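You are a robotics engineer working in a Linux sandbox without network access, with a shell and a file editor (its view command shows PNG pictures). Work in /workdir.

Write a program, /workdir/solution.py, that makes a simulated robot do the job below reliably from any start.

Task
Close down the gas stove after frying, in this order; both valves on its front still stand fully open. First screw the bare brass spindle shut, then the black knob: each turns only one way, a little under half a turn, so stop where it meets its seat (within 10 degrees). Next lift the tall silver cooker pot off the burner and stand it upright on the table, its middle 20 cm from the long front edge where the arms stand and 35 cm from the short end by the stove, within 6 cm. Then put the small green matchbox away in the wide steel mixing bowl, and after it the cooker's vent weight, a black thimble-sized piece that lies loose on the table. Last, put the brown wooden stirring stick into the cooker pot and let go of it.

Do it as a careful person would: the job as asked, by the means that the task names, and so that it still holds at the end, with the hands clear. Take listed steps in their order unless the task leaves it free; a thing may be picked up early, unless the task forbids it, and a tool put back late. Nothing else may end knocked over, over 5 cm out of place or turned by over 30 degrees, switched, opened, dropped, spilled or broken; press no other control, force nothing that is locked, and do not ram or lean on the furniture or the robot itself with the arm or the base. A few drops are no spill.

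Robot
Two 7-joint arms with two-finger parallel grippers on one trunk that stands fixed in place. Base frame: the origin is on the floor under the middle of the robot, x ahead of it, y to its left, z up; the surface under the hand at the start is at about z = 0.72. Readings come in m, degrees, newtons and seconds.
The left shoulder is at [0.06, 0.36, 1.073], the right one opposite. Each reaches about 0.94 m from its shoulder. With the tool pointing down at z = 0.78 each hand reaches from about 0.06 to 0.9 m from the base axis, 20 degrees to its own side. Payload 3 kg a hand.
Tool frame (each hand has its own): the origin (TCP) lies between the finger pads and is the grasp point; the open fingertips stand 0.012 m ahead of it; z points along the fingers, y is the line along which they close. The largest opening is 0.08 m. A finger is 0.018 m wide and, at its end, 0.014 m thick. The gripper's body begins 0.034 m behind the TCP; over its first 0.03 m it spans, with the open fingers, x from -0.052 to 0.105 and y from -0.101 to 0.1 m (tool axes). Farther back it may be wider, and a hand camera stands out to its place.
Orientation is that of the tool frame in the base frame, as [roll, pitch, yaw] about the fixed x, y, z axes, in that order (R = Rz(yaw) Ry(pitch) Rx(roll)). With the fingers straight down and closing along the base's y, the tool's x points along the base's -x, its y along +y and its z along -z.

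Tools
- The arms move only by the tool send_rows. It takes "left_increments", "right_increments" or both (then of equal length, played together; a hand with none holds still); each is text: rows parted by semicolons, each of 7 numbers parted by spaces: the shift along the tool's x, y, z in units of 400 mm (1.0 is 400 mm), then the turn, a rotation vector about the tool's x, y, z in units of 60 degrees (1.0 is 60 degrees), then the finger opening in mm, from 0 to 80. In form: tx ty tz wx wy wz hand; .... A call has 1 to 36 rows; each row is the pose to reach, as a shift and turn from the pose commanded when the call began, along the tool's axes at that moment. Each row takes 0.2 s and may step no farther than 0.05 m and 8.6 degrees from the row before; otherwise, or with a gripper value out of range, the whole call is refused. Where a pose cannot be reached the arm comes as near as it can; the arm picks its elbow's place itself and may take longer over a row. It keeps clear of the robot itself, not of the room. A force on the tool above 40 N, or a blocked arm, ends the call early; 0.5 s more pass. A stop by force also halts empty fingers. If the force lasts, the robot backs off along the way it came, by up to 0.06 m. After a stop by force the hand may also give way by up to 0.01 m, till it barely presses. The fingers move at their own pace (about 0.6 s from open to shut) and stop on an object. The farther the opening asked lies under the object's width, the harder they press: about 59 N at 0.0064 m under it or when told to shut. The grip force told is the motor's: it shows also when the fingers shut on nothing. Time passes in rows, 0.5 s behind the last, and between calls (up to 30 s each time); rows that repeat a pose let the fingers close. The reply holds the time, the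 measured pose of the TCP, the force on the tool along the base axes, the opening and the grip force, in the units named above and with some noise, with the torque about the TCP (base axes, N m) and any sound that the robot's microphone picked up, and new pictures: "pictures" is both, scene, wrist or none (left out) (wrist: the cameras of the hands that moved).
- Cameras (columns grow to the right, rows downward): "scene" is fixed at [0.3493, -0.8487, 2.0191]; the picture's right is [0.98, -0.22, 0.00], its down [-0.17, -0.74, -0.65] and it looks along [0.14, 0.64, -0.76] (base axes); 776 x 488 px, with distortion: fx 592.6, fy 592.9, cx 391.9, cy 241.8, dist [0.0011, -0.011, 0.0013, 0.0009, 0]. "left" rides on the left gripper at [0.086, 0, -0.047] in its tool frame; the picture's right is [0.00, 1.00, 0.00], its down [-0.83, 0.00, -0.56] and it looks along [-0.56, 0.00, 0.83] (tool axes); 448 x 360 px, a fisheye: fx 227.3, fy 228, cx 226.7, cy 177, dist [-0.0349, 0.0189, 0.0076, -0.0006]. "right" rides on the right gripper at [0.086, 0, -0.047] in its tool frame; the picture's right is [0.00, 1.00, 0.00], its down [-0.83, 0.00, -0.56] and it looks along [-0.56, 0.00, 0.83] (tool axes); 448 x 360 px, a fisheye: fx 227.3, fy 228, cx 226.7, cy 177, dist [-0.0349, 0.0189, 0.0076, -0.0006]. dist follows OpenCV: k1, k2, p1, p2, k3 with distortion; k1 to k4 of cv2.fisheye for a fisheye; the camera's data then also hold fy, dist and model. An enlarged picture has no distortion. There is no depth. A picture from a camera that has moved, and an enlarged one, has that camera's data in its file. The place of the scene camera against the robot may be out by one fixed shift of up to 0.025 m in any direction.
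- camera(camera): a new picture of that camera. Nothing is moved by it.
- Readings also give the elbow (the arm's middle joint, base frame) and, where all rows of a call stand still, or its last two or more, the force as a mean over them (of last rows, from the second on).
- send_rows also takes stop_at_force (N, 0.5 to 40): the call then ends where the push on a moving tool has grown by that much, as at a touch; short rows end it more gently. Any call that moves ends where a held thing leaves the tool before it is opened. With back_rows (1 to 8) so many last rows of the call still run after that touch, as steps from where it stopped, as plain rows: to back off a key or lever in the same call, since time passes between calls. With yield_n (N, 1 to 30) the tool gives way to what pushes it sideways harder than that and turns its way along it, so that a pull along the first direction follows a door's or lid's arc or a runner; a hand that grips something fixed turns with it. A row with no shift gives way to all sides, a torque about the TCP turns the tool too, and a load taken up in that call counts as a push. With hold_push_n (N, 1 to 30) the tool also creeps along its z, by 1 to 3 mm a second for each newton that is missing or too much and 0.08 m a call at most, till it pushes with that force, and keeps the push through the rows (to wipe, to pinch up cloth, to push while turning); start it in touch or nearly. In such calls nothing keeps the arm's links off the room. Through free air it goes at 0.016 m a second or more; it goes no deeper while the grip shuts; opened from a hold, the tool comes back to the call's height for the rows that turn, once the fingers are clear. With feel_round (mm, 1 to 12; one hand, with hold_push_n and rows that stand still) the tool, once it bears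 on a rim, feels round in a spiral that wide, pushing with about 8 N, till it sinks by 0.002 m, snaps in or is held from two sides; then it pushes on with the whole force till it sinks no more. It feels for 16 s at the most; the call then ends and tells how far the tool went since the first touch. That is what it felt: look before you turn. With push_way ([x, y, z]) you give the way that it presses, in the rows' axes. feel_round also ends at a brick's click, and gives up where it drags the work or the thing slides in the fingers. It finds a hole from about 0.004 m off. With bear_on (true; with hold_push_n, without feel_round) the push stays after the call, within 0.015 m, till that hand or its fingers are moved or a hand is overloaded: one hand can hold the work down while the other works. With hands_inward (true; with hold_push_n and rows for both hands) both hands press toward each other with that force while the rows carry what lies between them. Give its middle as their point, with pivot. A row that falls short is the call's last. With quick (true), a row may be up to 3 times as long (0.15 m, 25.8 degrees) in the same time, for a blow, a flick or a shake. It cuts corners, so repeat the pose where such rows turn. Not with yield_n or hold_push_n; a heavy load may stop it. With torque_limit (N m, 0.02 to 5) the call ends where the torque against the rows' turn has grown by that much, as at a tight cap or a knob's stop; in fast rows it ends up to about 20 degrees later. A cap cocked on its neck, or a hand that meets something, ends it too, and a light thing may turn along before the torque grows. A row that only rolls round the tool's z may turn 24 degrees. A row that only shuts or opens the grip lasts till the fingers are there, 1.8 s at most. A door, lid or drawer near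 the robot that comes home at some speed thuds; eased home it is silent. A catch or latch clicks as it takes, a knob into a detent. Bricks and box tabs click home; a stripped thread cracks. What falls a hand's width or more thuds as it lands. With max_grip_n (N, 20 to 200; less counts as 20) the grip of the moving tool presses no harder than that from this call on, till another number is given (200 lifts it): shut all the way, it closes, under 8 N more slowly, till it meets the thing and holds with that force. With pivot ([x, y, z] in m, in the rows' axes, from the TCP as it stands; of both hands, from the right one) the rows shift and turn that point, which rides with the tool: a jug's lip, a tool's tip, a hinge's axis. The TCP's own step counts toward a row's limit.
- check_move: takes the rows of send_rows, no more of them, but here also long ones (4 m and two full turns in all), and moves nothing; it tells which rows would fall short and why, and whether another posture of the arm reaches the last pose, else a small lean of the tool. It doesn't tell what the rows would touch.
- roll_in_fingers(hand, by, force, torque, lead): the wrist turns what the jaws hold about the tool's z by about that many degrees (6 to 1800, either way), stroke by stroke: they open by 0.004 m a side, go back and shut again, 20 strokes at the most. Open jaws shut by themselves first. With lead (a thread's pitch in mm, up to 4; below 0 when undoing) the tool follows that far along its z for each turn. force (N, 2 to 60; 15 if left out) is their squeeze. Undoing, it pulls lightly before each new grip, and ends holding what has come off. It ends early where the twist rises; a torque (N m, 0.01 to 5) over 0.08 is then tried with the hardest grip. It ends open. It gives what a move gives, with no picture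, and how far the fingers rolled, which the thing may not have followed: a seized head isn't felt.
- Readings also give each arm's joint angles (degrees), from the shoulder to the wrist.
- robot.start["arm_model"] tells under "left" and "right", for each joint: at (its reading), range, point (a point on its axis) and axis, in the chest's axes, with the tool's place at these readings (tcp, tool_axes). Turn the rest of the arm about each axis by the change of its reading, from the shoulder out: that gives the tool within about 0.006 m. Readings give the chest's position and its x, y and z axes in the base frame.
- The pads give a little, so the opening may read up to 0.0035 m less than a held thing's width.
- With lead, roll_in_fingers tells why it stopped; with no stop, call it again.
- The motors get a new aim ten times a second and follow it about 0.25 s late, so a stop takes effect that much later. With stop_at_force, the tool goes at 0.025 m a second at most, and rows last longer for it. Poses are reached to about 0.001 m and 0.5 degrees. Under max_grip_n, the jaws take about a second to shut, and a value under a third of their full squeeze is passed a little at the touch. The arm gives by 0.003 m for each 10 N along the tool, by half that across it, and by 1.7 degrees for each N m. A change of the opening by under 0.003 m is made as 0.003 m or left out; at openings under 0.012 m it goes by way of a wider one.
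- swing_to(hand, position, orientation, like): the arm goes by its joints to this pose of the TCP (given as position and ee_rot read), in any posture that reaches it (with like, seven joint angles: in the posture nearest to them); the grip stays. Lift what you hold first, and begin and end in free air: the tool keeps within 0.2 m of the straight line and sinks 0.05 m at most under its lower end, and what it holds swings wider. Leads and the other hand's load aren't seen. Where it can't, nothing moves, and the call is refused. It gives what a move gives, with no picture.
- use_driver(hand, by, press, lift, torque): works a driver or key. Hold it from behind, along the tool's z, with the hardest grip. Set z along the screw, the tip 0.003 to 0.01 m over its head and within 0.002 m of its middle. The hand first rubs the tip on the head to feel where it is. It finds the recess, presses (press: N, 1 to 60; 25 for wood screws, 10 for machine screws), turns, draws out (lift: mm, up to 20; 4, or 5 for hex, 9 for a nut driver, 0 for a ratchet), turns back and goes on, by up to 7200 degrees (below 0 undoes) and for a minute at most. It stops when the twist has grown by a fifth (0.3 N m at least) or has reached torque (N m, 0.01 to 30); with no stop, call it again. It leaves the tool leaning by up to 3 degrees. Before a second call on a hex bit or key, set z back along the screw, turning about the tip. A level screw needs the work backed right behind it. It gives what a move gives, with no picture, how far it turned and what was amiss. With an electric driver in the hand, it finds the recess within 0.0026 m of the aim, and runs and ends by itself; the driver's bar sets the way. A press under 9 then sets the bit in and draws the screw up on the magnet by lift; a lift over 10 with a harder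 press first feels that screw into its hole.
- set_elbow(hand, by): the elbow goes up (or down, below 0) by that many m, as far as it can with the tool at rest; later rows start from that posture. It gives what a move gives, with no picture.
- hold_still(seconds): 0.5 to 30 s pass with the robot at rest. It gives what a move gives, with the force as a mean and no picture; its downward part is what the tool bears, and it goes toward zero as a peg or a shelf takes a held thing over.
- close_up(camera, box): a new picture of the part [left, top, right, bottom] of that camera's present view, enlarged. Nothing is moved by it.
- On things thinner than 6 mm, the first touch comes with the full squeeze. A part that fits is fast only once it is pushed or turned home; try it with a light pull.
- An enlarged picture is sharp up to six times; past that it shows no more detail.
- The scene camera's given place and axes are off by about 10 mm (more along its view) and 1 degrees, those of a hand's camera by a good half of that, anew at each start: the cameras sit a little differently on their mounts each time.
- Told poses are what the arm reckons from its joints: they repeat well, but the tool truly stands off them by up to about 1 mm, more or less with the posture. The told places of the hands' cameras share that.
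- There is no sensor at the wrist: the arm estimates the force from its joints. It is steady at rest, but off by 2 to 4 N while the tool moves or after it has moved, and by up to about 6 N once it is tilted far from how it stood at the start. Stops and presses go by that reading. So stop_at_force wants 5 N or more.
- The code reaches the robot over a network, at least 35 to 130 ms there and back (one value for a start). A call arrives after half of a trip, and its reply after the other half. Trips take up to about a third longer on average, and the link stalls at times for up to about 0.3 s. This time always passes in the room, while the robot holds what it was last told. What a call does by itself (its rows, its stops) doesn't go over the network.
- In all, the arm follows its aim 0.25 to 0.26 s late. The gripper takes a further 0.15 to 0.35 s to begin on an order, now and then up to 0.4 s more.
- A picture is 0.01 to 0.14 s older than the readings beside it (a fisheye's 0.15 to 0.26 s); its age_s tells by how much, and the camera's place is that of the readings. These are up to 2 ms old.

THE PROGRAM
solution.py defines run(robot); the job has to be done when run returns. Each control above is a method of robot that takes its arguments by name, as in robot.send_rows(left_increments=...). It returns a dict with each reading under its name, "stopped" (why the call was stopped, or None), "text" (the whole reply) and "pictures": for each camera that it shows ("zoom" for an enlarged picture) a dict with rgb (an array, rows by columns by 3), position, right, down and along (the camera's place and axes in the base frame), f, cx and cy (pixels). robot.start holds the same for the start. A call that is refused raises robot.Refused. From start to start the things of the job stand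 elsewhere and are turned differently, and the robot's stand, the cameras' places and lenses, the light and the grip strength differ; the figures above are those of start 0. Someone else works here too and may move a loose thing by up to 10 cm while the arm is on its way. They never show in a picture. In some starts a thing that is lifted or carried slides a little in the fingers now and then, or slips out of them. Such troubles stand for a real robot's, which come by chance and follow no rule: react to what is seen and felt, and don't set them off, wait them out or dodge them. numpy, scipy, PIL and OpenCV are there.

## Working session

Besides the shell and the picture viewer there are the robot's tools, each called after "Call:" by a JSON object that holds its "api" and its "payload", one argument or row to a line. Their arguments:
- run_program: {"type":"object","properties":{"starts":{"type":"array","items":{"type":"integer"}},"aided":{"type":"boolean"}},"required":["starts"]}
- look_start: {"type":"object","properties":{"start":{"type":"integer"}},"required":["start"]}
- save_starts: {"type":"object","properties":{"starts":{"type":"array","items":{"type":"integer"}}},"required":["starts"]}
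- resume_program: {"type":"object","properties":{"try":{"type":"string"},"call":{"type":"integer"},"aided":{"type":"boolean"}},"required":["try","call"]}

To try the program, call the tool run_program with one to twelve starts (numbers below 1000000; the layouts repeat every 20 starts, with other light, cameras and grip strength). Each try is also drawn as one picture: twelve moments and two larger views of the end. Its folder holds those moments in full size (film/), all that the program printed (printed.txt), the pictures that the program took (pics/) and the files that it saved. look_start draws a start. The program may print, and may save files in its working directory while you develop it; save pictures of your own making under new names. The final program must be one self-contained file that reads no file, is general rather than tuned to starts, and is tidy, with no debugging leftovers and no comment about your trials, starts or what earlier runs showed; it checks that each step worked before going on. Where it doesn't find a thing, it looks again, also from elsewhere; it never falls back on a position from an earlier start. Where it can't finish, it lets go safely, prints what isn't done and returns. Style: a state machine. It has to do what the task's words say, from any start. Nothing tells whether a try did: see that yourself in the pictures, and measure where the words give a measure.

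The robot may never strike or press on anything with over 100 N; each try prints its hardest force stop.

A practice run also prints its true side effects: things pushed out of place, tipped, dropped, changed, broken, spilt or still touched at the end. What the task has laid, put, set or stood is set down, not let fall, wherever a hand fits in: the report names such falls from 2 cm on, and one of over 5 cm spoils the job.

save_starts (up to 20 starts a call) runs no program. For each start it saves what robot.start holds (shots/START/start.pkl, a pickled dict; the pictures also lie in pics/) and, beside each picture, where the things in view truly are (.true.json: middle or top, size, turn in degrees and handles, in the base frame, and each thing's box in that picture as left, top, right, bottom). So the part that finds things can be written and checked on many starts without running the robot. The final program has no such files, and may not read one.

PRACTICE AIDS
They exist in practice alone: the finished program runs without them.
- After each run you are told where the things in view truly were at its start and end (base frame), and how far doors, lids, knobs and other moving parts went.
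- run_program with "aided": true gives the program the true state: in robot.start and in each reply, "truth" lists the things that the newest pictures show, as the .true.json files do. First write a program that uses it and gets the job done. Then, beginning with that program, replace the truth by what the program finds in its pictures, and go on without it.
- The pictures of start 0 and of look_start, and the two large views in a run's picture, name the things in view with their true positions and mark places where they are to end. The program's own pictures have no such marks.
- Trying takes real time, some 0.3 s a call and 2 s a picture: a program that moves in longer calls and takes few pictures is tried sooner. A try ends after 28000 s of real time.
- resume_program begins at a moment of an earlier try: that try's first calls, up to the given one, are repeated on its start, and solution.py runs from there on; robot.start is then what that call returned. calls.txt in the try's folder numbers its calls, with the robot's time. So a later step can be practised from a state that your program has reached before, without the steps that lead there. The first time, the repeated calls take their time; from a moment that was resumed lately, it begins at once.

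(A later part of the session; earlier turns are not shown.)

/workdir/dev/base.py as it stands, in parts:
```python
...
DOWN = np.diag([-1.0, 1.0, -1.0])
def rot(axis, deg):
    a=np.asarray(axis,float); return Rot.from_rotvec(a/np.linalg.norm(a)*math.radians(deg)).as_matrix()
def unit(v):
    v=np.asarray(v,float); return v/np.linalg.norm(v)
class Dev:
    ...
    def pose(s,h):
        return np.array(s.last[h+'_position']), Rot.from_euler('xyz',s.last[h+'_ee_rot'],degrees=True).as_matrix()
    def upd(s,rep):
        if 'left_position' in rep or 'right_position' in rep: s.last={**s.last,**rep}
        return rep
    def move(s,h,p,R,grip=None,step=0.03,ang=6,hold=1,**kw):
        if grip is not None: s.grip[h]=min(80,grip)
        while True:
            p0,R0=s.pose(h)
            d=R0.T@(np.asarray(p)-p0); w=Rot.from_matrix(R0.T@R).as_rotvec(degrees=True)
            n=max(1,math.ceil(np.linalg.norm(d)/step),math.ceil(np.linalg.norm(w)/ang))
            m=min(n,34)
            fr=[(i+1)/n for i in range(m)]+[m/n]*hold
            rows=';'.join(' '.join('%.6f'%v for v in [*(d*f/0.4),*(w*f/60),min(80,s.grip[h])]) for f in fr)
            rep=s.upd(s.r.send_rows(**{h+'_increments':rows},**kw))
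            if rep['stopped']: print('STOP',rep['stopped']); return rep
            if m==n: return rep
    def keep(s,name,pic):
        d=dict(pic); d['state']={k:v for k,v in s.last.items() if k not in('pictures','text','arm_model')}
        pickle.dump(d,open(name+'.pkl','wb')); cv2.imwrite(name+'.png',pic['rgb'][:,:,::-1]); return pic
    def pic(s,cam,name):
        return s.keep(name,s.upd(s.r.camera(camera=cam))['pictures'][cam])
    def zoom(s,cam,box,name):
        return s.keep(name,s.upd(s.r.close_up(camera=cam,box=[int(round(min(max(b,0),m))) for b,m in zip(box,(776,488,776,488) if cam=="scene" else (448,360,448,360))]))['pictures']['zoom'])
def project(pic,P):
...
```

```bash
cd /workdir; python3 - <<'E'
s=open('dev/base.py').read()
i=s.index('    def move(s'); j=s.index('    def keep(s')
new='''    def path(s,h,way,grip=None,step=0.03,ang=6,hold=1,sync=True,**kw):
        if grip is not None: s.grip[h]=min(80,grip)
        if h not in s.cmd: s.cmd[h]=s.pose(h)
        p0,R0=s.cmd[h]; poses=[]
        for p,R in way:
            p=np.asarray(p,float); w=Rot.from_matrix(R0.T@R).as_rotvec()
            n=max(1,math.ceil(np.linalg.norm(p-p0)/step-1e-6),math.ceil(math.degrees(np.linalg.norm(w))/ang-1e-6))
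            poses+=[(p0+(p-p0)*(i+1)/n,R0@Rot.from_rotvec(w*(i+1)/n).as_matrix()) for i in range(n)]; p0,R0=p,R
        poses+=[poses[-1]]*hold
        while poses:
            part,poses=poses[:36],poses[36:]; p0,R0=s.cmd[h]
            rows=';'.join(' '.join('%.6f'%v for v in [*(R0.T@(p-p0)/0.4),*(Rot.from_matrix(R0.T@R).as_rotvec(degrees=True)/60),s.grip[h]]) for p,R in part)
            rep=s.upd(s.r.send_rows(**{h+'_increments':rows},**kw)); s.cmd[h]=part[-1]
            for k,v in rep.items():
                if not k.startswith(('left_','right_','text','chest','pictures','time_s','stopped')) and 'joints allow' not in k: print('   KEY',k,v)
            p,R=s.pose(h); e=np.linalg.norm(p-part[-1][0]); ea=Rot.from_matrix(R.T@part[-1][1]).magnitude()*57.3
            if rep['stopped'] or (sync and (e>0.0025 or ea>1.5)):
                print('   resync %.1f mm %.1f deg'%(e*1000,ea),rep['stopped']); s.cmd[h]=(p,R)
            if rep['stopped']: break
        return rep
    def move(s,h,p,R,**kw): return s.path(h,[(p,R)],**kw)
    def swing(s,h,p,R,like=None):
        kw={} if like is None else dict(like=list(map(float,like)))
        r=s.upd(s.r.swing_to(hand=h,position=list(map(float,p)),orientation=Rot.from_matrix(R).as_euler('xyz',degrees=True).tolist(),**kw)); s.cmd[h]=s.pose(h); return r
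'''
s=s[:i]+new+s[j:]
s=s.replace("s.n=0;","s.n=0; s.cmd={};")
s+='''
a=unit([-0.848,0,0.530]); u=unit([0.530,0,0.848]); Y=np.array([0,1.,0])
def frame(z,y): return np.stack([np.cross(y,z),y,z],1)
def ori(x): return Rot.from_rotvec(np.radians(x[0]*u+x[1]*Y)).as_matrix()@frame(-a,rot(a,x[2])@Y)
def truth(robot):
    T=robot.start['truth']; T=T['things'] if isinstance(T,dict) and 'things' in T else T
    return {t['name']:t for t in T}
def offset(robot): return np.array(truth(robot)['pressure cooker pot']['centre'])-[0.833,0.253,0.913]
'''
open('dev/base.py','w').write(s)
E
cat > dev/e6.py <<'E'
def run(robot):
    D=Dev(robot); h='left'
    piv=np.array([0.671,0.272,0.788])+offset(robot)
    def pr(n,r):
        p,R=D.pose(h); q=p-D.cmd[h][0]
        print(n,np.round(np.array([q@a,q[1],q@u])*1000,1),'F',np.round(r[h+'_force'],1),r[h+'_gripper_force'],np.round(r[h+'_joint angles']))
    D.move('right',[0.3,-0.4,1.15],DOWN)
    R=ori([0,40,0]); P=piv+a*0.019
    D.move(h,P+a*0.15+[0,0,0.05],R)
    def look(n):
        c=project(D.pic(h,n),piv+a*0.02)[0]; D.zoom(h,[c[0]-35,c[1]-35,c[0]+35,c[1]+35],n+'z')
    for k in range(3):
        pr('back',D.move(h,P+a*0.03,rot(a,10)@R,grip=24,ang=4))
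        look(f'b{k}')
        pr('in  ',D.move(h,P,rot(a,10)@R,step=0.02))
        pr('shut',D.move(h,P,rot(a,10)@R,grip=0,hold=4,sync=False))
        pr('turn',D.move(h,P,rot(a,-30)@R,ang=5,sync=False))
        pr('open',D.move(h,*D.cmd[h],grip=24,hold=4))
    pr('back',D.move(h,P+a*0.03,rot(a,10)@R,grip=24)); look('b3')
E
cat dev/base.py dev/e6.py > solution.py
```

```text
(no output)
```

Call:
{"api": "run_program", "payload": {
  "starts": [16,8,2],
  "aided": true
}}

```text
start 16: the program ran to its end; ended at 40 s after 26 calls; force stops 0; side effects: none; picture: runs/007_start16/film.png
truly, at the start (base frame, m): black gas knob middle [0.661, -0.142, 0.795], turned to 160.0 degrees (shut 0.0, open 160.0); pressure cooker pot middle [0.833, 0.203, 0.913], turned -90.0 degrees; cooking table top [0.535, -0.366, 0.72], turned -90.0 degrees; matchbox middle [0.572, 0.178, 0.727], turned -42.0 degrees; steel mixing bowl middle [0.361, -0.202, 0.751], turned -116.0 degrees; cooker vent weight middle [0.44, -0.511, 0.729], turned 106.0 degrees; wooden stirring stick middle [0.377, 0.125, 0.724], turned -111.0 degrees; power key middle [0.694, -0.197, 0.898], slid to -0.0 (shut 0.0, open 0.002); plus key middle [0.703, -0.157, 0.9], slid to -0.0 (shut 0.0, open 0.002); minus key middle [0.709, -0.067, 0.9], slid to -0.0 (shut 0.0, open 0.002); blue jar lid middle [0.598, -0.239, 0.838], turned -90.0 degrees
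truly, at the end (base frame, m): brass gas spindle middle [0.661, 0.222, 0.795], turned to 56.0 degrees (shut 0.0, open 160.0); black gas knob middle [0.661, -0.142, 0.795], turned to 160.0 degrees (shut 0.0, open 160.0); pressure cooker pot middle [0.833, 0.203, 0.913], turned -90.0 degrees; cooking table top [0.535, -0.366, 0.72], turned -90.0 degrees; matchbox middle [0.572, 0.178, 0.727], turned -42.0 degrees; steel mixing bowl middle [0.361, -0.202, 0.751], turned -116.0 degrees; cooker vent weight middle [0.44, -0.511, 0.729], turned 106.0 degrees; wooden stirring stick middle [0.377, 0.125, 0.724], turned -111.0 degrees; spent match middle [0.706, 0.171, 0.826], turned 47.0 degrees; bunched plastic bag middle [0.598, 0.27, 0.734]; eggshell piece middle [0.623, 0.198, 0.722], turned -130.0 degrees; onion peel middle [0.609, 0.259, 0.722], turned -70.0 degrees; dry peel flake middle [0.646, 0.18, 0.721], turned -100.0 degrees; spent match middle [0.733, 0.212, 0.826], turned 16.0 degrees; onion peel middle [0.583, 0.262, 0.722], turned 0.0 degrees; eggshell piece middle [0.628, 0.162, 0.722], turned -70.0 degrees
truly, parts that move: black gas knob turns from 0 (shut) to 160 (open) degrees: 160 at the start, 160 to 160 on the way, 160 at the end; power key slides from 0 (shut) to 2 (open) mm: -0 at the start, -0 to -0 on the way, -0 at the end; plus key slides from 0 (shut) to 2 (open) mm: -0 at the start, -0 to -0 on the way, -0 at the end; minus key slides from 0 (shut) to 2 (open) mm: -0 at the start, -0 to -0 on the way, -0 at the end; brass gas spindle turns from 0 (shut) to 160 (open) degrees: 160 at the start, 56 to 160 on the way, 56 at the end
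661, 0.222, 0.795], 'handles': [[0.657, 0.222, 0.798]], 'moves': 'turns', 'axis': [-0.85, 0.0, 0.53], 'pivot': [0.671, 0.222, 0.788], 'now': 56.0, 'shut_open': [0.0, 160.0]}, {'name': 'black gas knob', 'centre': [0.661, -0.142, 0.795], 'handles': [[0.657, -0.142, 0.798]], 'moves': 'turns', 'axis': [-0.85, 0.0, 0.53], 'pivot': [0.671, -0.142, 0.788], 'now': 160.0, 'shut_open': [0.0, 160.0]}, {'name': 'pressure cooker pot', 'centre': [0.833, 0.203, 0.913], 'size': [0.22, 0.22, 0.135], 'yaw': -90.0, 'tilt': 0, 'foot_top_z': [0.845, 0.98]}, {'name': 'cooking table', 'top': [0.535, -0.366, 0.72], 'size': [1.478, 0.704], 'yaw': -90.0}, {'name': 'matchbox', 'centre': [0.572, 0.178, 0.727], 'size': [0.05, 0.036, 0.015], 'yaw': -42.0, 'tilt': 0, 'foot_top_z': [0.72, 0.735]}, {'name': 'steel mixing bowl', 'centre': [0.361, -0.202, 0.751], 'size': [0.146, 0.146, 0.062], 'yaw': -116.0, 'tilt': 0, 'foot_top_z': [0.72, 0.782]}, {'name': 'cooker vent weight', 'centre': [0.44, -0.511, 0.729], 'size': [0.019, 0.019, 0.018], 'yaw': 106.0, 'tilt': 0, 'foot_top_z': [0.72, 0.738]}, {'name': 'wooden stirring stick', 'centre': [0.377, 0.125, 0.724], 'size': [0.2, 0.024, 0.009], 'yaw': -111.0, 'tilt': 0, 'foot_top_z': [0.72, 0.729]}, {'name': 'spent match', 'centre': [0.706, 0.171, 0.826], 'size': [0.025, 0.002, 0.002], 'yaw': 47.0, 'tilt': 0, 'foot_top_z': [0.824, 0.827]}, {'name': 'bunched plastic bag', 'centre': [0.598, 0.27, 0.734], 'corners': [[0.631, 0.236, 0.735], [0.626, 0.315, 0.738], [0.556, 0.294, 0.737], [0.564, 0.197, 0.735]], 'top_z': 0.758}, {'name': 'eggshell piece', 'centre': [0.623, 0.198, 0.722], 'size': [0.028, 0.014, 0.004], 'yaw': -130.0, 'tilt': 0, 'foot_top_z': [0.72, 0.724]}, {'name': 'onion peel', 'centre': [0.609, 0.259, 0.722], 'size': [0.02, 0.014, 0.003], 'yaw': -70.0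, 'tilt': 0, 'foot_top_z': [0.72, 0.724]}, {'name': 'dry peel flake', 'centre': [0.646, 0.18, 0.721], 'size': [0.016, 0.01, 0.002], 'yaw': -100.0, 'tilt': 0, 'foot_top_z': [0.72, 0.723]}, {'name': 'spent match', 'centre': [0.733, 0.212, 0.826], 'size': [0.024, 0.002, 0.002], 'yaw': 16.0, 'tilt': 0, 'foot_top_z': [0.824, 0.827]}, {'name': 'onion peel', 'centre': [0.583, 0.262, 0.722], 'size': [0.022, 0.015, 0.003], 'yaw': 0.0, 'tilt': 0, 'foot_top_z': [0.72, 0.724]}, {'name': 'eggshell piece', 'centre': [0.628, 0.162, 0.722], 'size': [0.023, 0.014, 0.004], 'yaw': -70.0, 'tilt': 0, 'foot_top_z': [0.72, 0.724]}]
back [ 0.4  1.6 -0.4] F [0.5 0.1 0.7] 0.1 [  2.  29.   8. 131. -15.   2.  31.]

start 8: the program ran to its end; ended at 43 s after 26 calls; force stops 0; side effects: none; picture: runs/007_start8/film.png
truly, at the start (base frame, m): brass gas spindle middle [0.761, 0.372, 0.795], turned to 160.0 degrees (shut 0.0, open 160.0); black gas knob middle [0.761, 0.008, 0.795], turned to 160.0 degrees (shut 0.0, open 160.0); pressure cooker pot middle [0.933, 0.353, 0.913], turned -90.0 degrees; cooking table top [0.635, -0.216, 0.72], turned -90.0 degrees; matchbox middle [0.672, 0.328, 0.727], turned -42.0 degrees; steel mixing bowl middle [0.349, -0.121, 0.751], turned -8.0 degrees; cooker vent weight middle [0.288, -0.287, 0.729], turned -108.0 degrees; wooden stirring stick middle [0.523, 0.441, 0.724], turned 19.0 degrees; blue jar lid middle [0.698, -0.089, 0.838], turned -90.0 degrees; power key middle [0.794, -0.047, 0.898], slid to -0.0 (shut 0.0, open 0.002); plus key middle [0.803, -0.007, 0.9], slid to -0.0 (shut 0.0, open 0.002)
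truly, at the end (base frame, m): brass gas spindle middle [0.761, 0.372, 0.795], turned to 52.4 degrees (shut 0.0, open 160.0); black gas knob middle [0.761, 0.008, 0.795], turned to 160.0 degrees (shut 0.0, open 160.0); pressure cooker pot middle [0.933, 0.353, 0.913], turned -90.0 degrees; cooking table top [0.635, -0.216, 0.72], turned -90.0 degrees; matchbox middle [0.672, 0.328, 0.727], turned -42.0 degrees; steel mixing bowl middle [0.349, -0.121, 0.751], turned -8.0 degrees; cooker vent weight middle [0.288, -0.287, 0.729], turned -108.0 degrees; wooden stirring stick middle [0.523, 0.441, 0.724], turned 19.0 degrees; bunched plastic bag middle [0.698, 0.42, 0.734]; eggshell piece middle [0.723, 0.348, 0.722], turned -130.0 degrees; onion peel middle [0.709, 0.409, 0.722], turned -70.0 degrees; dry peel flake middle [0.746, 0.33, 0.721], turned -100.0 degrees; spent match middle [0.833, 0.362, 0.826], turned 16.0 degrees; onion peel middle [0.684, 0.412, 0.722], turned 0.0 degrees; eggshell piece middle [0.728, 0.312, 0.722], turned -70.0 degrees; eggshell piece middle [0.699, 0.433, 0.722], turned -140.0 degrees
truly, parts that move: brass gas spindle turns from 0 (shut) to 160 (open) degrees: 160 at the start, 52.4 to 160 on the way, 52.4 at the end; black gas knob turns from 0 (shut) to 160 (open) degrees: 160 at the start, 160 to 160 on the way, 160 at the end; power key slides from 0 (shut) to 2 (open) mm: -0 at the start, -0 to -0 on the way, -0 at the end; plus key slides from 0 (shut) to 2 (open) mm: -0 at the start, -0 to -0 on the way, -0 at the end
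.761, 0.372, 0.795], 'handles': [[0.757, 0.372, 0.798]], 'moves': 'turns', 'axis': [-0.85, 0.0, 0.53], 'pivot': [0.771, 0.372, 0.788], 'now': 52.4, 'shut_open': [0.0, 160.0]}, {'name': 'black gas knob', 'centre': [0.761, 0.008, 0.795], 'handles': [[0.757, 0.008, 0.798]], 'moves': 'turns', 'axis': [-0.85, 0.0, 0.53], 'pivot': [0.771, 0.008, 0.788], 'now': 160.0, 'shut_open': [0.0, 160.0]}, {'name': 'pressure cooker pot', 'centre': [0.933, 0.353, 0.913], 'size': [0.22, 0.22, 0.135], 'yaw': -90.0, 'tilt': 0, 'foot_top_z': [0.845, 0.98]}, {'name': 'cooking table', 'top': [0.635, -0.216, 0.72], 'size': [1.478, 0.704], 'yaw': -90.0}, {'name': 'matchbox', 'centre': [0.672, 0.328, 0.727], 'size': [0.05, 0.036, 0.015], 'yaw': -42.0, 'tilt': 0, 'foot_top_z': [0.72, 0.735]}, {'name': 'steel mixing bowl', 'centre': [0.349, -0.121, 0.751], 'size': [0.146, 0.146, 0.062], 'yaw': -8.0, 'tilt': 0, 'foot_top_z': [0.72, 0.782]}, {'name': 'cooker vent weight', 'centre': [0.288, -0.287, 0.729], 'size': [0.019, 0.019, 0.018], 'yaw': -108.0, 'tilt': 0, 'foot_top_z': [0.72, 0.738]}, {'name': 'wooden stirring stick', 'centre': [0.523, 0.441, 0.724], 'size': [0.2, 0.024, 0.009], 'yaw': 19.0, 'tilt': 0, 'foot_top_z': [0.72, 0.729]}, {'name': 'bunched plastic bag', 'centre': [0.698, 0.42, 0.734], 'corners': [[0.731, 0.386, 0.735], [0.726, 0.465, 0.738], [0.656, 0.444, 0.737], [0.664, 0.347, 0.735]], 'top_z': 0.758}, {'name': 'eggshell piece', 'centre': [0.723, 0.348, 0.722], 'size': [0.028, 0.014, 0.004], 'yaw': -130.0, 'tilt': 0, 'foot_top_z': [0.72, 0.724]}, {'name': 'onion peel', 'centre': [0.709, 0.409, 0.722], 'size': [0.02, 0.014, 0.003], 'yaw': -70.0, 'tilt': 0, 'foot_top_z': [0.72, 0.724]}, {'name': 'dry peel flake', 'centre': [0.746, 0.33, 0.721], 'size': [0.016, 0.01, 0.002], 'yaw': -100.0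, 'tilt': 0, 'foot_top_z': [0.72, 0.723]}, {'name': 'spent match', 'centre': [0.833, 0.362, 0.826], 'size': [0.024, 0.002, 0.002], 'yaw': 16.0, 'tilt': 0, 'foot_top_z': [0.824, 0.827]}, {'name': 'onion peel', 'centre': [0.684, 0.412, 0.722], 'size': [0.022, 0.015, 0.003], 'yaw': 0.0, 'tilt': 0, 'foot_top_z': [0.72, 0.724]}, {'name': 'eggshell piece', 'centre': [0.728, 0.312, 0.722], 'size': [0.023, 0.014, 0.004], 'yaw': -70.0, 'tilt': 0, 'foot_top_z': [0.72, 0.724]}, {'name': 'eggshell piece', 'centre': [0.699, 0.433, 0.722], 'size': [0.024, 0.013, 0.003], 'yaw': -140.0, 'tilt': 0, 'foot_top_z': [0.72, 0.724]}]
back [0.2 0.9 0.8] F [-0.4 -2.2 -1.1] 0.1 [ -7.  38.   6. 112.  16.  13. -10.]

start 2: the program ran to its end; ended at 39 s after 26 calls; force stops 0; side effects: none; picture: runs/007_start2/film.png
truly, at the start (base frame, m): brass gas spindle middle [0.661, 0.322, 0.795], turned to 160.0 degrees (shut 0.0, open 160.0); black gas knob middle [0.661, -0.042, 0.795], turned to 160.0 degrees (shut 0.0, open 160.0); pressure cooker pot middle [0.833, 0.303, 0.913], turned -90.0 degrees; cooking table top [0.535, -0.266, 0.72], turned -90.0 degrees; matchbox middle [0.572, 0.278, 0.727], turned -42.0 degrees; steel mixing bowl middle [0.266, -0.156, 0.751], turned -77.0 degrees; cooker vent weight middle [0.352, -0.298, 0.729], turned 17.0 degrees; wooden stirring stick middle [0.353, 0.25, 0.724], turned -8.0 degrees; power key middle [0.694, -0.097, 0.898], slid to -0.0 (shut 0.0, open 0.002); plus key middle [0.703, -0.057, 0.9], slid to -0.0 (shut 0.0, open 0.002); blue jar lid middle [0.598, -0.139, 0.838], turned -90.0 degrees; minus key middle [0.709, 0.033, 0.9], slid to -0.0 (shut 0.0, open 0.002); egg middle [0.824, -0.052, 0.927],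 turned 169.0 degrees
truly, at the end (base frame, m): brass gas spindle middle [0.661, 0.322, 0.795], turned to 53.6 degrees (shut 0.0, open 160.0); black gas knob middle [0.661, -0.042, 0.795], turned to 160.0 degrees (shut 0.0, open 160.0); pressure cooker pot middle [0.833, 0.303, 0.913], turned -90.0 degrees; cooking table top [0.535, -0.266, 0.72], turned -90.0 degrees; matchbox middle [0.572, 0.278, 0.727], turned -42.0 degrees; steel mixing bowl middle [0.266, -0.156, 0.751], turned -77.0 degrees; cooker vent weight middle [0.352, -0.298, 0.729], turned 17.0 degrees; wooden stirring stick middle [0.353, 0.25, 0.724], turned -8.0 degrees; spent match middle [0.706, 0.271, 0.826], turned 47.0 degrees; bunched plastic bag middle [0.598, 0.37, 0.734]; eggshell piece middle [0.623, 0.298, 0.722], turned -130.0 degrees; onion peel middle [0.609, 0.359, 0.722], turned -70.0 degrees; dry peel flake middle [0.646, 0.28, 0.721], turned -100.0 degrees; onion peel middle [0.583, 0.362, 0.722], turned 0.0 degrees; eggshell piece middle [0.628, 0.262, 0.722], turned -70.0 degrees; matchbox tray middle [0.572, 0.278, 0.726], slid to 0.0 (shut 0.0, open 0.036)
truly, parts that move: brass gas spindle turns from 0 (shut) to 160 (open) degrees: 160 at the start, 53.6 to 160 on the way, 53.6 at the end; black gas knob turns from 0 (shut) to 160 (open) degrees: 160 at the start, 160 to 160 on the way, 160 at the end; power key slides from 0 (shut) to 2 (open) mm: -0 at the start, -0 to -0 on the way, -0 at the end; plus key slides from 0 (shut) to 2 (open) mm: -0 at the start, -0 to -0 on the way, -0 at the end; minus key slides from 0 (shut) to 2 (open) mm: -0 at the start, -0 to -0 on the way, -0 at the end; matchbox tray slides from 0 (shut) to 36 (open) mm: 0 at the start, 0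 to 0 on the way, 0 at the end
661, 0.322, 0.795], 'handles': [[0.657, 0.322, 0.798]], 'moves': 'turns', 'axis': [-0.85, 0.0, 0.53], 'pivot': [0.671, 0.322, 0.788], 'now': 53.6, 'shut_open': [0.0, 160.0]}, {'name': 'black gas knob', 'centre': [0.661, -0.042, 0.795], 'handles': [[0.657, -0.042, 0.798]], 'moves': 'turns', 'axis': [-0.85, 0.0, 0.53], 'pivot': [0.671, -0.042, 0.788], 'now': 160.0, 'shut_open': [0.0, 160.0]}, {'name': 'pressure cooker pot', 'centre': [0.833, 0.303, 0.913], 'size': [0.22, 0.22, 0.135], 'yaw': -90.0, 'tilt': 0, 'foot_top_z': [0.845, 0.98]}, {'name': 'cooking table', 'top': [0.535, -0.266, 0.72], 'size': [1.478, 0.704], 'yaw': -90.0}, {'name': 'matchbox', 'centre': [0.572, 0.278, 0.727], 'size': [0.05, 0.036, 0.015], 'yaw': -42.0, 'tilt': 0, 'foot_top_z': [0.72, 0.735]}, {'name': 'steel mixing bowl', 'centre': [0.266, -0.156, 0.751], 'size': [0.146, 0.146, 0.062], 'yaw': -77.0, 'tilt': 0, 'foot_top_z': [0.72, 0.782]}, {'name': 'cooker vent weight', 'centre': [0.352, -0.298, 0.729], 'size': [0.019, 0.019, 0.018], 'yaw': 17.0, 'tilt': 0, 'foot_top_z': [0.72, 0.738]}, {'name': 'wooden stirring stick', 'centre': [0.353, 0.25, 0.724], 'size': [0.2, 0.024, 0.009], 'yaw': -8.0, 'tilt': 0, 'foot_top_z': [0.72, 0.729]}, {'name': 'spent match', 'centre': [0.706, 0.271, 0.826], 'size': [0.025, 0.002, 0.002], 'yaw': 47.0, 'tilt': 0, 'foot_top_z': [0.824, 0.827]}, {'name': 'bunched plastic bag', 'centre': [0.598, 0.37, 0.734], 'corners': [[0.631, 0.336, 0.735], [0.626, 0.415, 0.738], [0.556, 0.394, 0.737], [0.564, 0.297, 0.735]], 'top_z': 0.758}, {'name': 'eggshell piece', 'centre': [0.623, 0.298, 0.722], 'size': [0.028, 0.014, 0.004], 'yaw': -130.0, 'tilt': 0, 'foot_top_z': [0.72, 0.724]}, {'name': 'onion peel', 'centre': [0.609, 0.359, 0.722], 'size': [0.02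, 0.014, 0.003], 'yaw': -70.0, 'tilt': 0, 'foot_top_z': [0.72, 0.724]}, {'name': 'dry peel flake', 'centre': [0.646, 0.28, 0.721], 'size': [0.016, 0.01, 0.002], 'yaw': -100.0, 'tilt': 0, 'foot_top_z': [0.72, 0.723]}, {'name': 'onion peel', 'centre': [0.583, 0.362, 0.722], 'size': [0.022, 0.015, 0.003], 'yaw': 0.0, 'tilt': 0, 'foot_top_z': [0.72, 0.724]}, {'name': 'eggshell piece', 'centre': [0.628, 0.262, 0.722], 'size': [0.023, 0.014, 0.004], 'yaw': -70.0, 'tilt': 0, 'foot_top_z': [0.72, 0.724]}, {'name': 'eggshell piece', 'centre': [0.598, 0.383, 0.722], 'size': [0.024, 0.013, 0.003], 'yaw': -140.0, 'tilt': 0, 'foot_top_z': [0.72, 0.724]}]
back [-0.   1.4  0.4] F [0.5 1.6 0.2] 0.0 [-10.  28.  13. 134.   7.   1.   1.]
```

```bash
cd /workdir; ls; ls dev runs; cat dev/base.py
```

```text
dev
mont.py
pics
runs
shots
solution.py
start0
summ.py
v
dev:
base.py
cal.py
clr.py
clr2.py
clr3.py
e1.py
e2.py
e3.py
e4.py
e5.py
e6.py
fing.py
geo.py
geo2.py
geo3.py
kin.py
kin2.py

runs:
002_start1
003_start1
004_start1
005_start1
006_start1
007_start16
007_start2
007_start8
import math, pickle
import numpy as np, cv2
from scipy.spatial.transform import Rotation as Rot
np.set_printoptions(precision=4, suppress=True, linewidth=160)
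DOWN = np.diag([-1.0, 1.0, -1.0])
def rot(axis, deg):
    a=np.asarray(axis,float); return Rot.from_rotvec(a/np.linalg.norm(a)*math.radians(deg)).as_matrix()
def unit(v):
    v=np.asarray(v,float); return v/np.linalg.norm(v)
class Dev:
    def __init__(s, robot):
        s.r=robot; s.last=robot.start; s.grip={h:robot.start[h+'_opening']*1000 for h in('left','right')}; s.n=0; s.cmd={}; s.log=[]
    def pose(s,h):
        return np.array(s.last[h+'_position']), Rot.from_euler('xyz',s.last[h+'_ee_rot'],degrees=True).as_matrix()
    def upd(s,rep):
        if 'left_position' in rep or 'right_position' in rep: s.last={**s.last,**rep}
        return rep
    def path(s,h,way,grip=None,step=0.03,ang=6,hold=1,sync=True,**kw):
        if grip is not None: s.grip[h]=min(80,grip)
        if h not in s.cmd: s.cmd[h]=s.pose(h)
        p0,R0=s.cmd[h]; poses=[]
        for p,R in way:
            p=np.asarray(p,float); w=Rot.from_matrix(R0.T@R).as_rotvec()
            n=max(1,math.ceil(np.linalg.norm(p-p0)/step-1e-6),math.ceil(math.degrees(np.linalg.norm(w))/ang-1e-6))
            poses+=[(p0+(p-p0)*(i+1)/n,R0@Rot.from_rotvec(w*(i+1)/n).as_matrix()) for i in range(n)]; p0,R0=p,R
        poses+=[poses[-1]]*hold
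        while poses:
            part,poses=poses[:36],poses[36:]; p0,R0=s.cmd[h]
            rows=';'.join(' '.join('%.6f'%v for v in [*(R0.T@(p-p0)/0.4),*(Rot.from_matrix(R0.T@R).as_rotvec(degrees=True)/60),s.grip[h]]) for p,R in part)
            rep=s.upd(s.r.send_rows(**{h+'_increments':rows},**kw)); s.cmd[h]=part[-1]
            for k,v in rep.items():
                if not k.startswith(('left_','right_','text','chest','pictures','time_s','stopped')) and 'joints allow' not in k: print('   KEY',k,v)
            p,R=s.pose(h); e=np.linalg.norm(p-part[-1][0]); ea=Rot.from_matrix(R.T@part[-1][1]).magnitude()*57.3
            if rep['stopped'] or (sync and (e>0.0025 or ea>1.5)):
                print('   resync %.1f mm %.1f deg'%(e*1000,ea),rep['stopped']); s.cmd[h]=(p,R)
            if rep['stopped']: break
        return rep
    def move(s,h,p,R,**kw): return s.path(h,[(p,R)],**kw)
    def swing(s,h,p,R,like=None):
        kw={} if like is None else dict(like=list(map(float,like)))
        r=s.upd(s.r.swing_to(hand=h,position=list(map(float,p)),orientation=Rot.from_matrix(R).as_euler('xyz',degrees=True).tolist(),**kw)); s.cmd[h]=s.pose(h); return r
    def keep(s,name,pic):
        d=dict(pic); d['state']={k:v for k,v in s.last.items() if k not in('pictures','text','arm_model')}
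        pickle.dump(d,open(name+'.pkl','wb')); cv2.imwrite(name+'.png',pic['rgb'][:,:,::-1]); return pic
    def pic(s,cam,name):
        return s.keep(name,s.upd(s.r.camera(camera=cam))['pictures'][cam])
    def zoom(s,cam,box,name):
        return s.keep(name,s.upd(s.r.close_up(camera=cam,box=[int(round(min(max(b,0),m))) for b,m in zip(box,(776,488,776,488) if cam=="scene" else (448,360,448,360))]))['pictures']['zoom'])
def project(pic,P):
    P=np.atleast_2d(P)-pic['position']
    x,y,z=P@pic['right'],P@pic['down'],P@pic['along']
    k=pic.get('dist'); m=pic.get('model')
    if m=='fisheye':
        r=np.hypot(x,y); t=np.arctan2(r,z); td=t*(1+k[0]*t**2+k[1]*t**4+k[2]*t**6+k[3]*t**8)
        u,v=x*td/np.maximum(r,1e-12),y*td/np.maximum(r,1e-12)
    else:
        u,v=x/z,y/z
        if m=='radial':
            r2=u*u+v*v; g=1+k[0]*r2+k[1]*r2**2+k[4]*r2**3
            u,v=u*g+2*k[2]*u*v+k[3]*(r2+2*u*u), v*g+k[2]*(r2+2*v*v)+2*k[3]*u*v
    return np.stack([pic['cx']+pic['f']*u,pic['cy']+pic.get('fy',pic['f'])*v],-1)

a=unit([-0.848,0,0.530]); u=unit([0.530,0,0.848]); Y=np.array([0,1.,0])
def frame(z,y): return np.stack([np.cross(y,z),y,z],1)
def ori(x): return Rot.from_rotvec(np.radians(x[0]*u+x[1]*Y)).as_matrix()@frame(-a,rot(a,x[2])@Y)
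def truth(robot):
    T=robot.start['truth']; T=T['things'] if isinstance(T,dict) and 'things' in T else T
    return {t['name']:t for t in T}
def offset(robot): return np.array(truth(robot)['pressure cooker pot']['centre'])-[0.833,0.253,0.913]
```

```bash
cd /workdir; cat dev/e6.py; cat dev/cal.py; cat dev/kin.py; cat summ.py mont.py
```

```text
def run(robot):
    D=Dev(robot); h='left'
    piv=np.array([0.671,0.272,0.788])+offset(robot)
    def pr(n,r):
        p,R=D.pose(h); q=p-D.cmd[h][0]
        print(n,np.round(np.array([q@a,q[1],q@u])*1000,1),'F',np.round(r[h+'_force'],1),r[h+'_gripper_force'],np.round(r[h+'_joint angles']))
    D.move('right',[0.3,-0.4,1.15],DOWN)
    R=ori([0,40,0]); P=piv+a*0.019
    D.move(h,P+a*0.15+[0,0,0.05],R)
    def look(n):
        c=project(D.pic(h,n),piv+a*0.02)[0]; D.zoom(h,[c[0]-35,c[1]-35,c[0]+35,c[1]+35],n+'z')
    for k in range(3):
        pr('back',D.move(h,P+a*0.03,rot(a,10)@R,grip=24,ang=4))
        look(f'b{k}')
        pr('in  ',D.move(h,P,rot(a,10)@R,step=0.02))
        pr('shut',D.move(h,P,rot(a,10)@R,grip=0,hold=4,sync=False))
        pr('turn',D.move(h,P,rot(a,-30)@R,ang=5,sync=False))
        pr('open',D.move(h,*D.cmd[h],grip=24,hold=4))
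    pr('back',D.move(h,P+a*0.03,rot(a,10)@R,grip=24)); look('b3')
import math, pickle, itertools
import numpy as np, cv2
from scipy.spatial.transform import Rotation as Rot
from scipy.optimize import least_squares
np.set_printoptions(precision=4, suppress=True, linewidth=160)
class View:
    def __init__(s,pic,fix=None):
        s.rgb=pic['rgb']; s.f=np.array([pic['f'],pic.get('fy',pic['f'])]); s.c=np.array([pic['cx'],pic['cy']])
        s.model=pic.get('model'); s.k=pic.get('dist')
        s.told_pos=np.array(pic['position']); s.told_R=Rot.from_matrix(np.stack([pic['right'],pic['down'],pic['along']],1)).as_matrix()
        s.correct(np.zeros(6) if fix is None else fix)
    def correct(s,fix):
        s.pos=s.told_pos+s.told_R@fix[:3]; s.R=s.told_R@Rot.from_rotvec(fix[3:]).as_matrix()
    def project(s,P):
        q=(np.asarray(P)-s.pos)@s.R; x,y,z=q[...,0],q[...,1],q[...,2]; k=s.k
        if s.model=='fisheye':
            r=np.hypot(x,y); t=np.arctan2(r,z); t2=t*t; g=t*(1+t2*(k[0]+t2*(k[1]+t2*(k[2]+t2*k[3]))))/np.maximum(r,1e-12)
            u,v=x*g,y*g
        else:
            u,v=x/z,y/z
            if s.model=='radial':
                r2=u*u+v*v; g=1+k[0]*r2+k[1]*r2**2+k[4]*r2**3
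                u,v=u*g+2*k[2]*u*v+k[3]*(r2+2*u*u), v*g+k[2]*(r2+2*v*v)+2*k[3]*u*v
        return np.stack([u,v],-1)*s.f+s.c
    def local(s,px):
        n=(np.atleast_2d(px)-s.c)/s.f
        if s.model=='fisheye':
            td=np.maximum(np.hypot(*n.T),1e-9); t=td.copy(); k=s.k
            for _ in range(8):
                t2=t*t; t=td/(1+t2*(k[0]+t2*(k[1]+t2*(k[2]+t2*k[3]))))
            return np.c_[n*(np.sin(t)/td)[:,None],np.cos(t)]
        d=np.c_[n,np.ones(len(n))]; return d/np.linalg.norm(d,axis=1,keepdims=True)
    def rays(s,px): return s.local(px)@s.R.T
def load(p,fix=None): return View(pickle.load(open(p,'rb')),fix)
def feats(v):
    g=cv2.cvtColor(v.rgb,cv2.COLOR_RGB2GRAY)
    m=np.full(g.shape,255,np.uint8)
    if v.model=='fisheye':
        yy,xx=np.mgrid[:g.shape[0],:g.shape[1]]
        m[(yy>235)|(np.hypot(xx-v.c[0],yy-v.c[1])>215)]=0
    kp,de=cv2.SIFT_create(contrastThreshold=0.01,enable_precise_upscale=True).detectAndCompute(g,m)
    de=np.sqrt(de/de.sum(1,keepdims=True))
    return v.local(np.array([k.pt for k in kp])),de.astype(np.float32),np.array([k.size for k in kp])/v.f[0]
def calib(vs,verbose=True):
    F=[feats(v) for v in vs]; A=[];B=[];I=[];J=[];W=[]
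    for i,j in itertools.combinations(range(len(vs)),2):
        ms=cv2.BFMatcher().knnMatch(F[i][1],F[j][1],k=2)
        for a,b in ms:
            if a.distance<0.75*b.distance:
                A.append(F[i][0][a.queryIdx]);B.append(F[j][0][a.trainIdx]);I.append(i);J.append(j);W.append(F[i][2][a.queryIdx]+F[j][2][a.trainIdx])
    A,B,I,J,W=map(np.array,(A,B,I,J,W))
    P=np.array([v.told_pos for v in vs]); R=np.array([v.told_R for v in vs])
    def res(x):
        pos=P+R@x[:3]; Rr=R@Rot.from_rotvec(x[3:]).as_matrix()
        a=np.einsum('nij,nj->ni',Rr[I],A); b=np.einsum('nij,nj->ni',Rr[J],B); t=pos[J]-pos[I]
        e=np.einsum('ni,ni->n',np.cross(a,b),t)
        return e/np.sqrt((np.cross(t,a)**2).sum(1)+(np.cross(t,b)**2).sum(1))/(0.0005+0.015*W)
    x=np.zeros(6)
    for sc in (10,3,1):
        o=least_squares(res,x,loss='cauchy',f_scale=sc,x_scale=0.01); x=o.x
    r=res(x); 
    if verbose: print(len(r),(abs(r)<2).sum(),'med',np.median(abs(r)).round(2),'t mm',x[:3]*1000,'r deg',np.degrees(x[3:]),'sd',np.sqrt(np.diag(np.linalg.inv(o.jac.T@o.jac)))*[1e3,1e3,1e3,57,57,57])
    return x
def tri(vs,pxs):
    M=np.zeros((3,3));b=np.zeros(3)
    for v,p in zip(vs,pxs):
        d=v.rays(np.array(p,float))[0]; Q=np.eye(3)-np.outer(d,d); M+=Q;b+=Q@v.pos
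    P=np.linalg.solve(M,b); return P,np.array([np.linalg.norm(v.project(P)-p) for v,p in zip(vs,pxs)])
if __name__=='__main__':
    for h in ('right','left'):
        for suf in ('','z'):
            vs=[load(f'runs/003_start1/{h}{k}{suf}.pkl') for k in range(8)]
            print(h,suf); calib(vs); calib(vs[::2]); calib(vs[1::2]);
import pickle,numpy as np
from scipy.spatial.transform import Rotation as Rot
from scipy.optimize import least_squares
np.set_printoptions(precision=3, suppress=True, linewidth=160)
def rot(axis,deg): a=np.asarray(axis,float); return Rot.from_rotvec(a/np.linalg.norm(a)*np.radians(deg)).as_matrix()
class Kin:
    def __init__(s,m,chest):
        s.at=np.array(m['at']); s.lim=np.array(m['range']); s.pt=np.array(m['point'])+chest; s.ax=np.array(m['axis']); s.ax/=np.linalg.norm(s.ax,axis=1,keepdims=True)
        s.tcp=np.array(m['tcp'])+chest; s.R=Rot.from_matrix(np.array(m['tool_axes']).T).as_matrix()
    def fk(s,q):
        R=np.eye(3); t=np.zeros(3); P=[];A=[]
        Rs=Rot.from_rotvec(s.ax*np.radians(q-s.at)[:,None]).as_matrix()
        for i in range(7):
            P.append(R@s.pt[i]+t); A.append(R@s.ax[i])
            t=t+R@(s.pt[i]-Rs[i]@s.pt[i]); R=R@Rs[i]
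        return R@s.tcp+t,R@s.R,np.array(P),np.array(A)
    def ik(s,p,R,q,it=60):
        q=np.array(q,float)
        for _ in range(it):
            t,Rt,P,A=s.fk(q); e=np.r_[p-t,0.3*Rot.from_matrix(R@Rt.T).as_rotvec()]
            if np.abs(e).max()<1e-5: return q
            J=np.r_[np.cross(A,t-P).T,0.3*A.T]; d=np.degrees(J.T@np.linalg.solve(J@J.T+1e-5*np.eye(6),e))
            q=np.clip(q+d*min(1,20/np.abs(d).max()),s.lim[:,0],s.lim[:,1])
        return None
    def margin(s,q): return np.minimum(q-s.lim[:,0],s.lim[:,1]-q).min()
st=pickle.load(open('/workdir/shots/0/start.pkl','rb'))
K={h:Kin(st['arm_model'][h],np.array(st['chest position'])) for h in('left','right')}
a=np.array([-0.848,0,0.530]); a/=np.linalg.norm(a); u=np.array([a[2],0,-a[0]]); Y=np.array([0,1.,0])
def frame(z,y): return np.stack([np.cross(y,z),y,z],1)
def fam(h,p,R,n=150,seed=0):
    rng=np.random.default_rng(seed); k=K[h]; S=[]
    for _ in range(n):
        q=k.ik(p,R,rng.uniform(k.lim[:,0],k.lim[:,1])*[0.7,1,0.7,1,1,1,1])
        if q is not None and abs(q[0])<110: S.append(q)
    S.sort(key=k.margin,reverse=True); out=[]
    for q in S:
        if all(np.abs(q-o).max()>45 for o in out): out.append(q)
    return out
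if __name__=='__main__':
    print(K['left'].fk(np.array([-7.9, 32.9, 16.3, 124.6, -163.8, 36.4, 4.5]))[0])
    for off in ((0,-0.05,0),(0.1,0.1,0)):
        for name,p in (('spindle',np.array([0.671,0.272,0.788])+a*0.02),('knob',np.array([0.671,-0.05,0.788])+a*0.03)):
            print(off,name)
            for q in fam('left',p+off,frame(-a,-Y))[:6]:
                P=K['left'].fk(q)[2]; print('   ',q.round(0),round(K['left'].margin(q)),'elbow',P[3],'wrist',P[5])
import json,pickle,sys
for s in range(20):
    T={}
    for c in ['scene','right','left']:
        for t in json.load(open(f'shots/{s}/pics/000_{c}.true.json'))['things']:
            T.setdefault(t['name'],t)
    st=pickle.load(open(f'shots/{s}/start.pkl','rb'))
    print('---',s, 'L',st['left_position'],st['left_ee_rot'],'R',st['right_position'],st['right_ee_rot'], st['pictures']['scene']['position'])
    for n,t in T.items():
        if 'key' in n or n=='egg': continue
        print('   ',n,{k:v for k,v in t.items() if k not in('name','box','moves','tilt')})
import sys,cv2,numpy as np
out,cols,*fs=sys.argv[1:]; cols=int(cols)
ims=[cv2.imread(f) for f in fs]
H=max(i.shape[0] for i in ims); W=max(i.shape[1] for i in ims)
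rows=(len(ims)+cols-1)//cols
M=np.zeros((H*rows,W*cols,3),np.uint8)
for k,i in enumerate(ims):
    y,x=k//cols*H,k%cols*W; M[y:y+i.shape[0],x:x+i.shape[1]]=i
cv2.imwrite(out,M)
```

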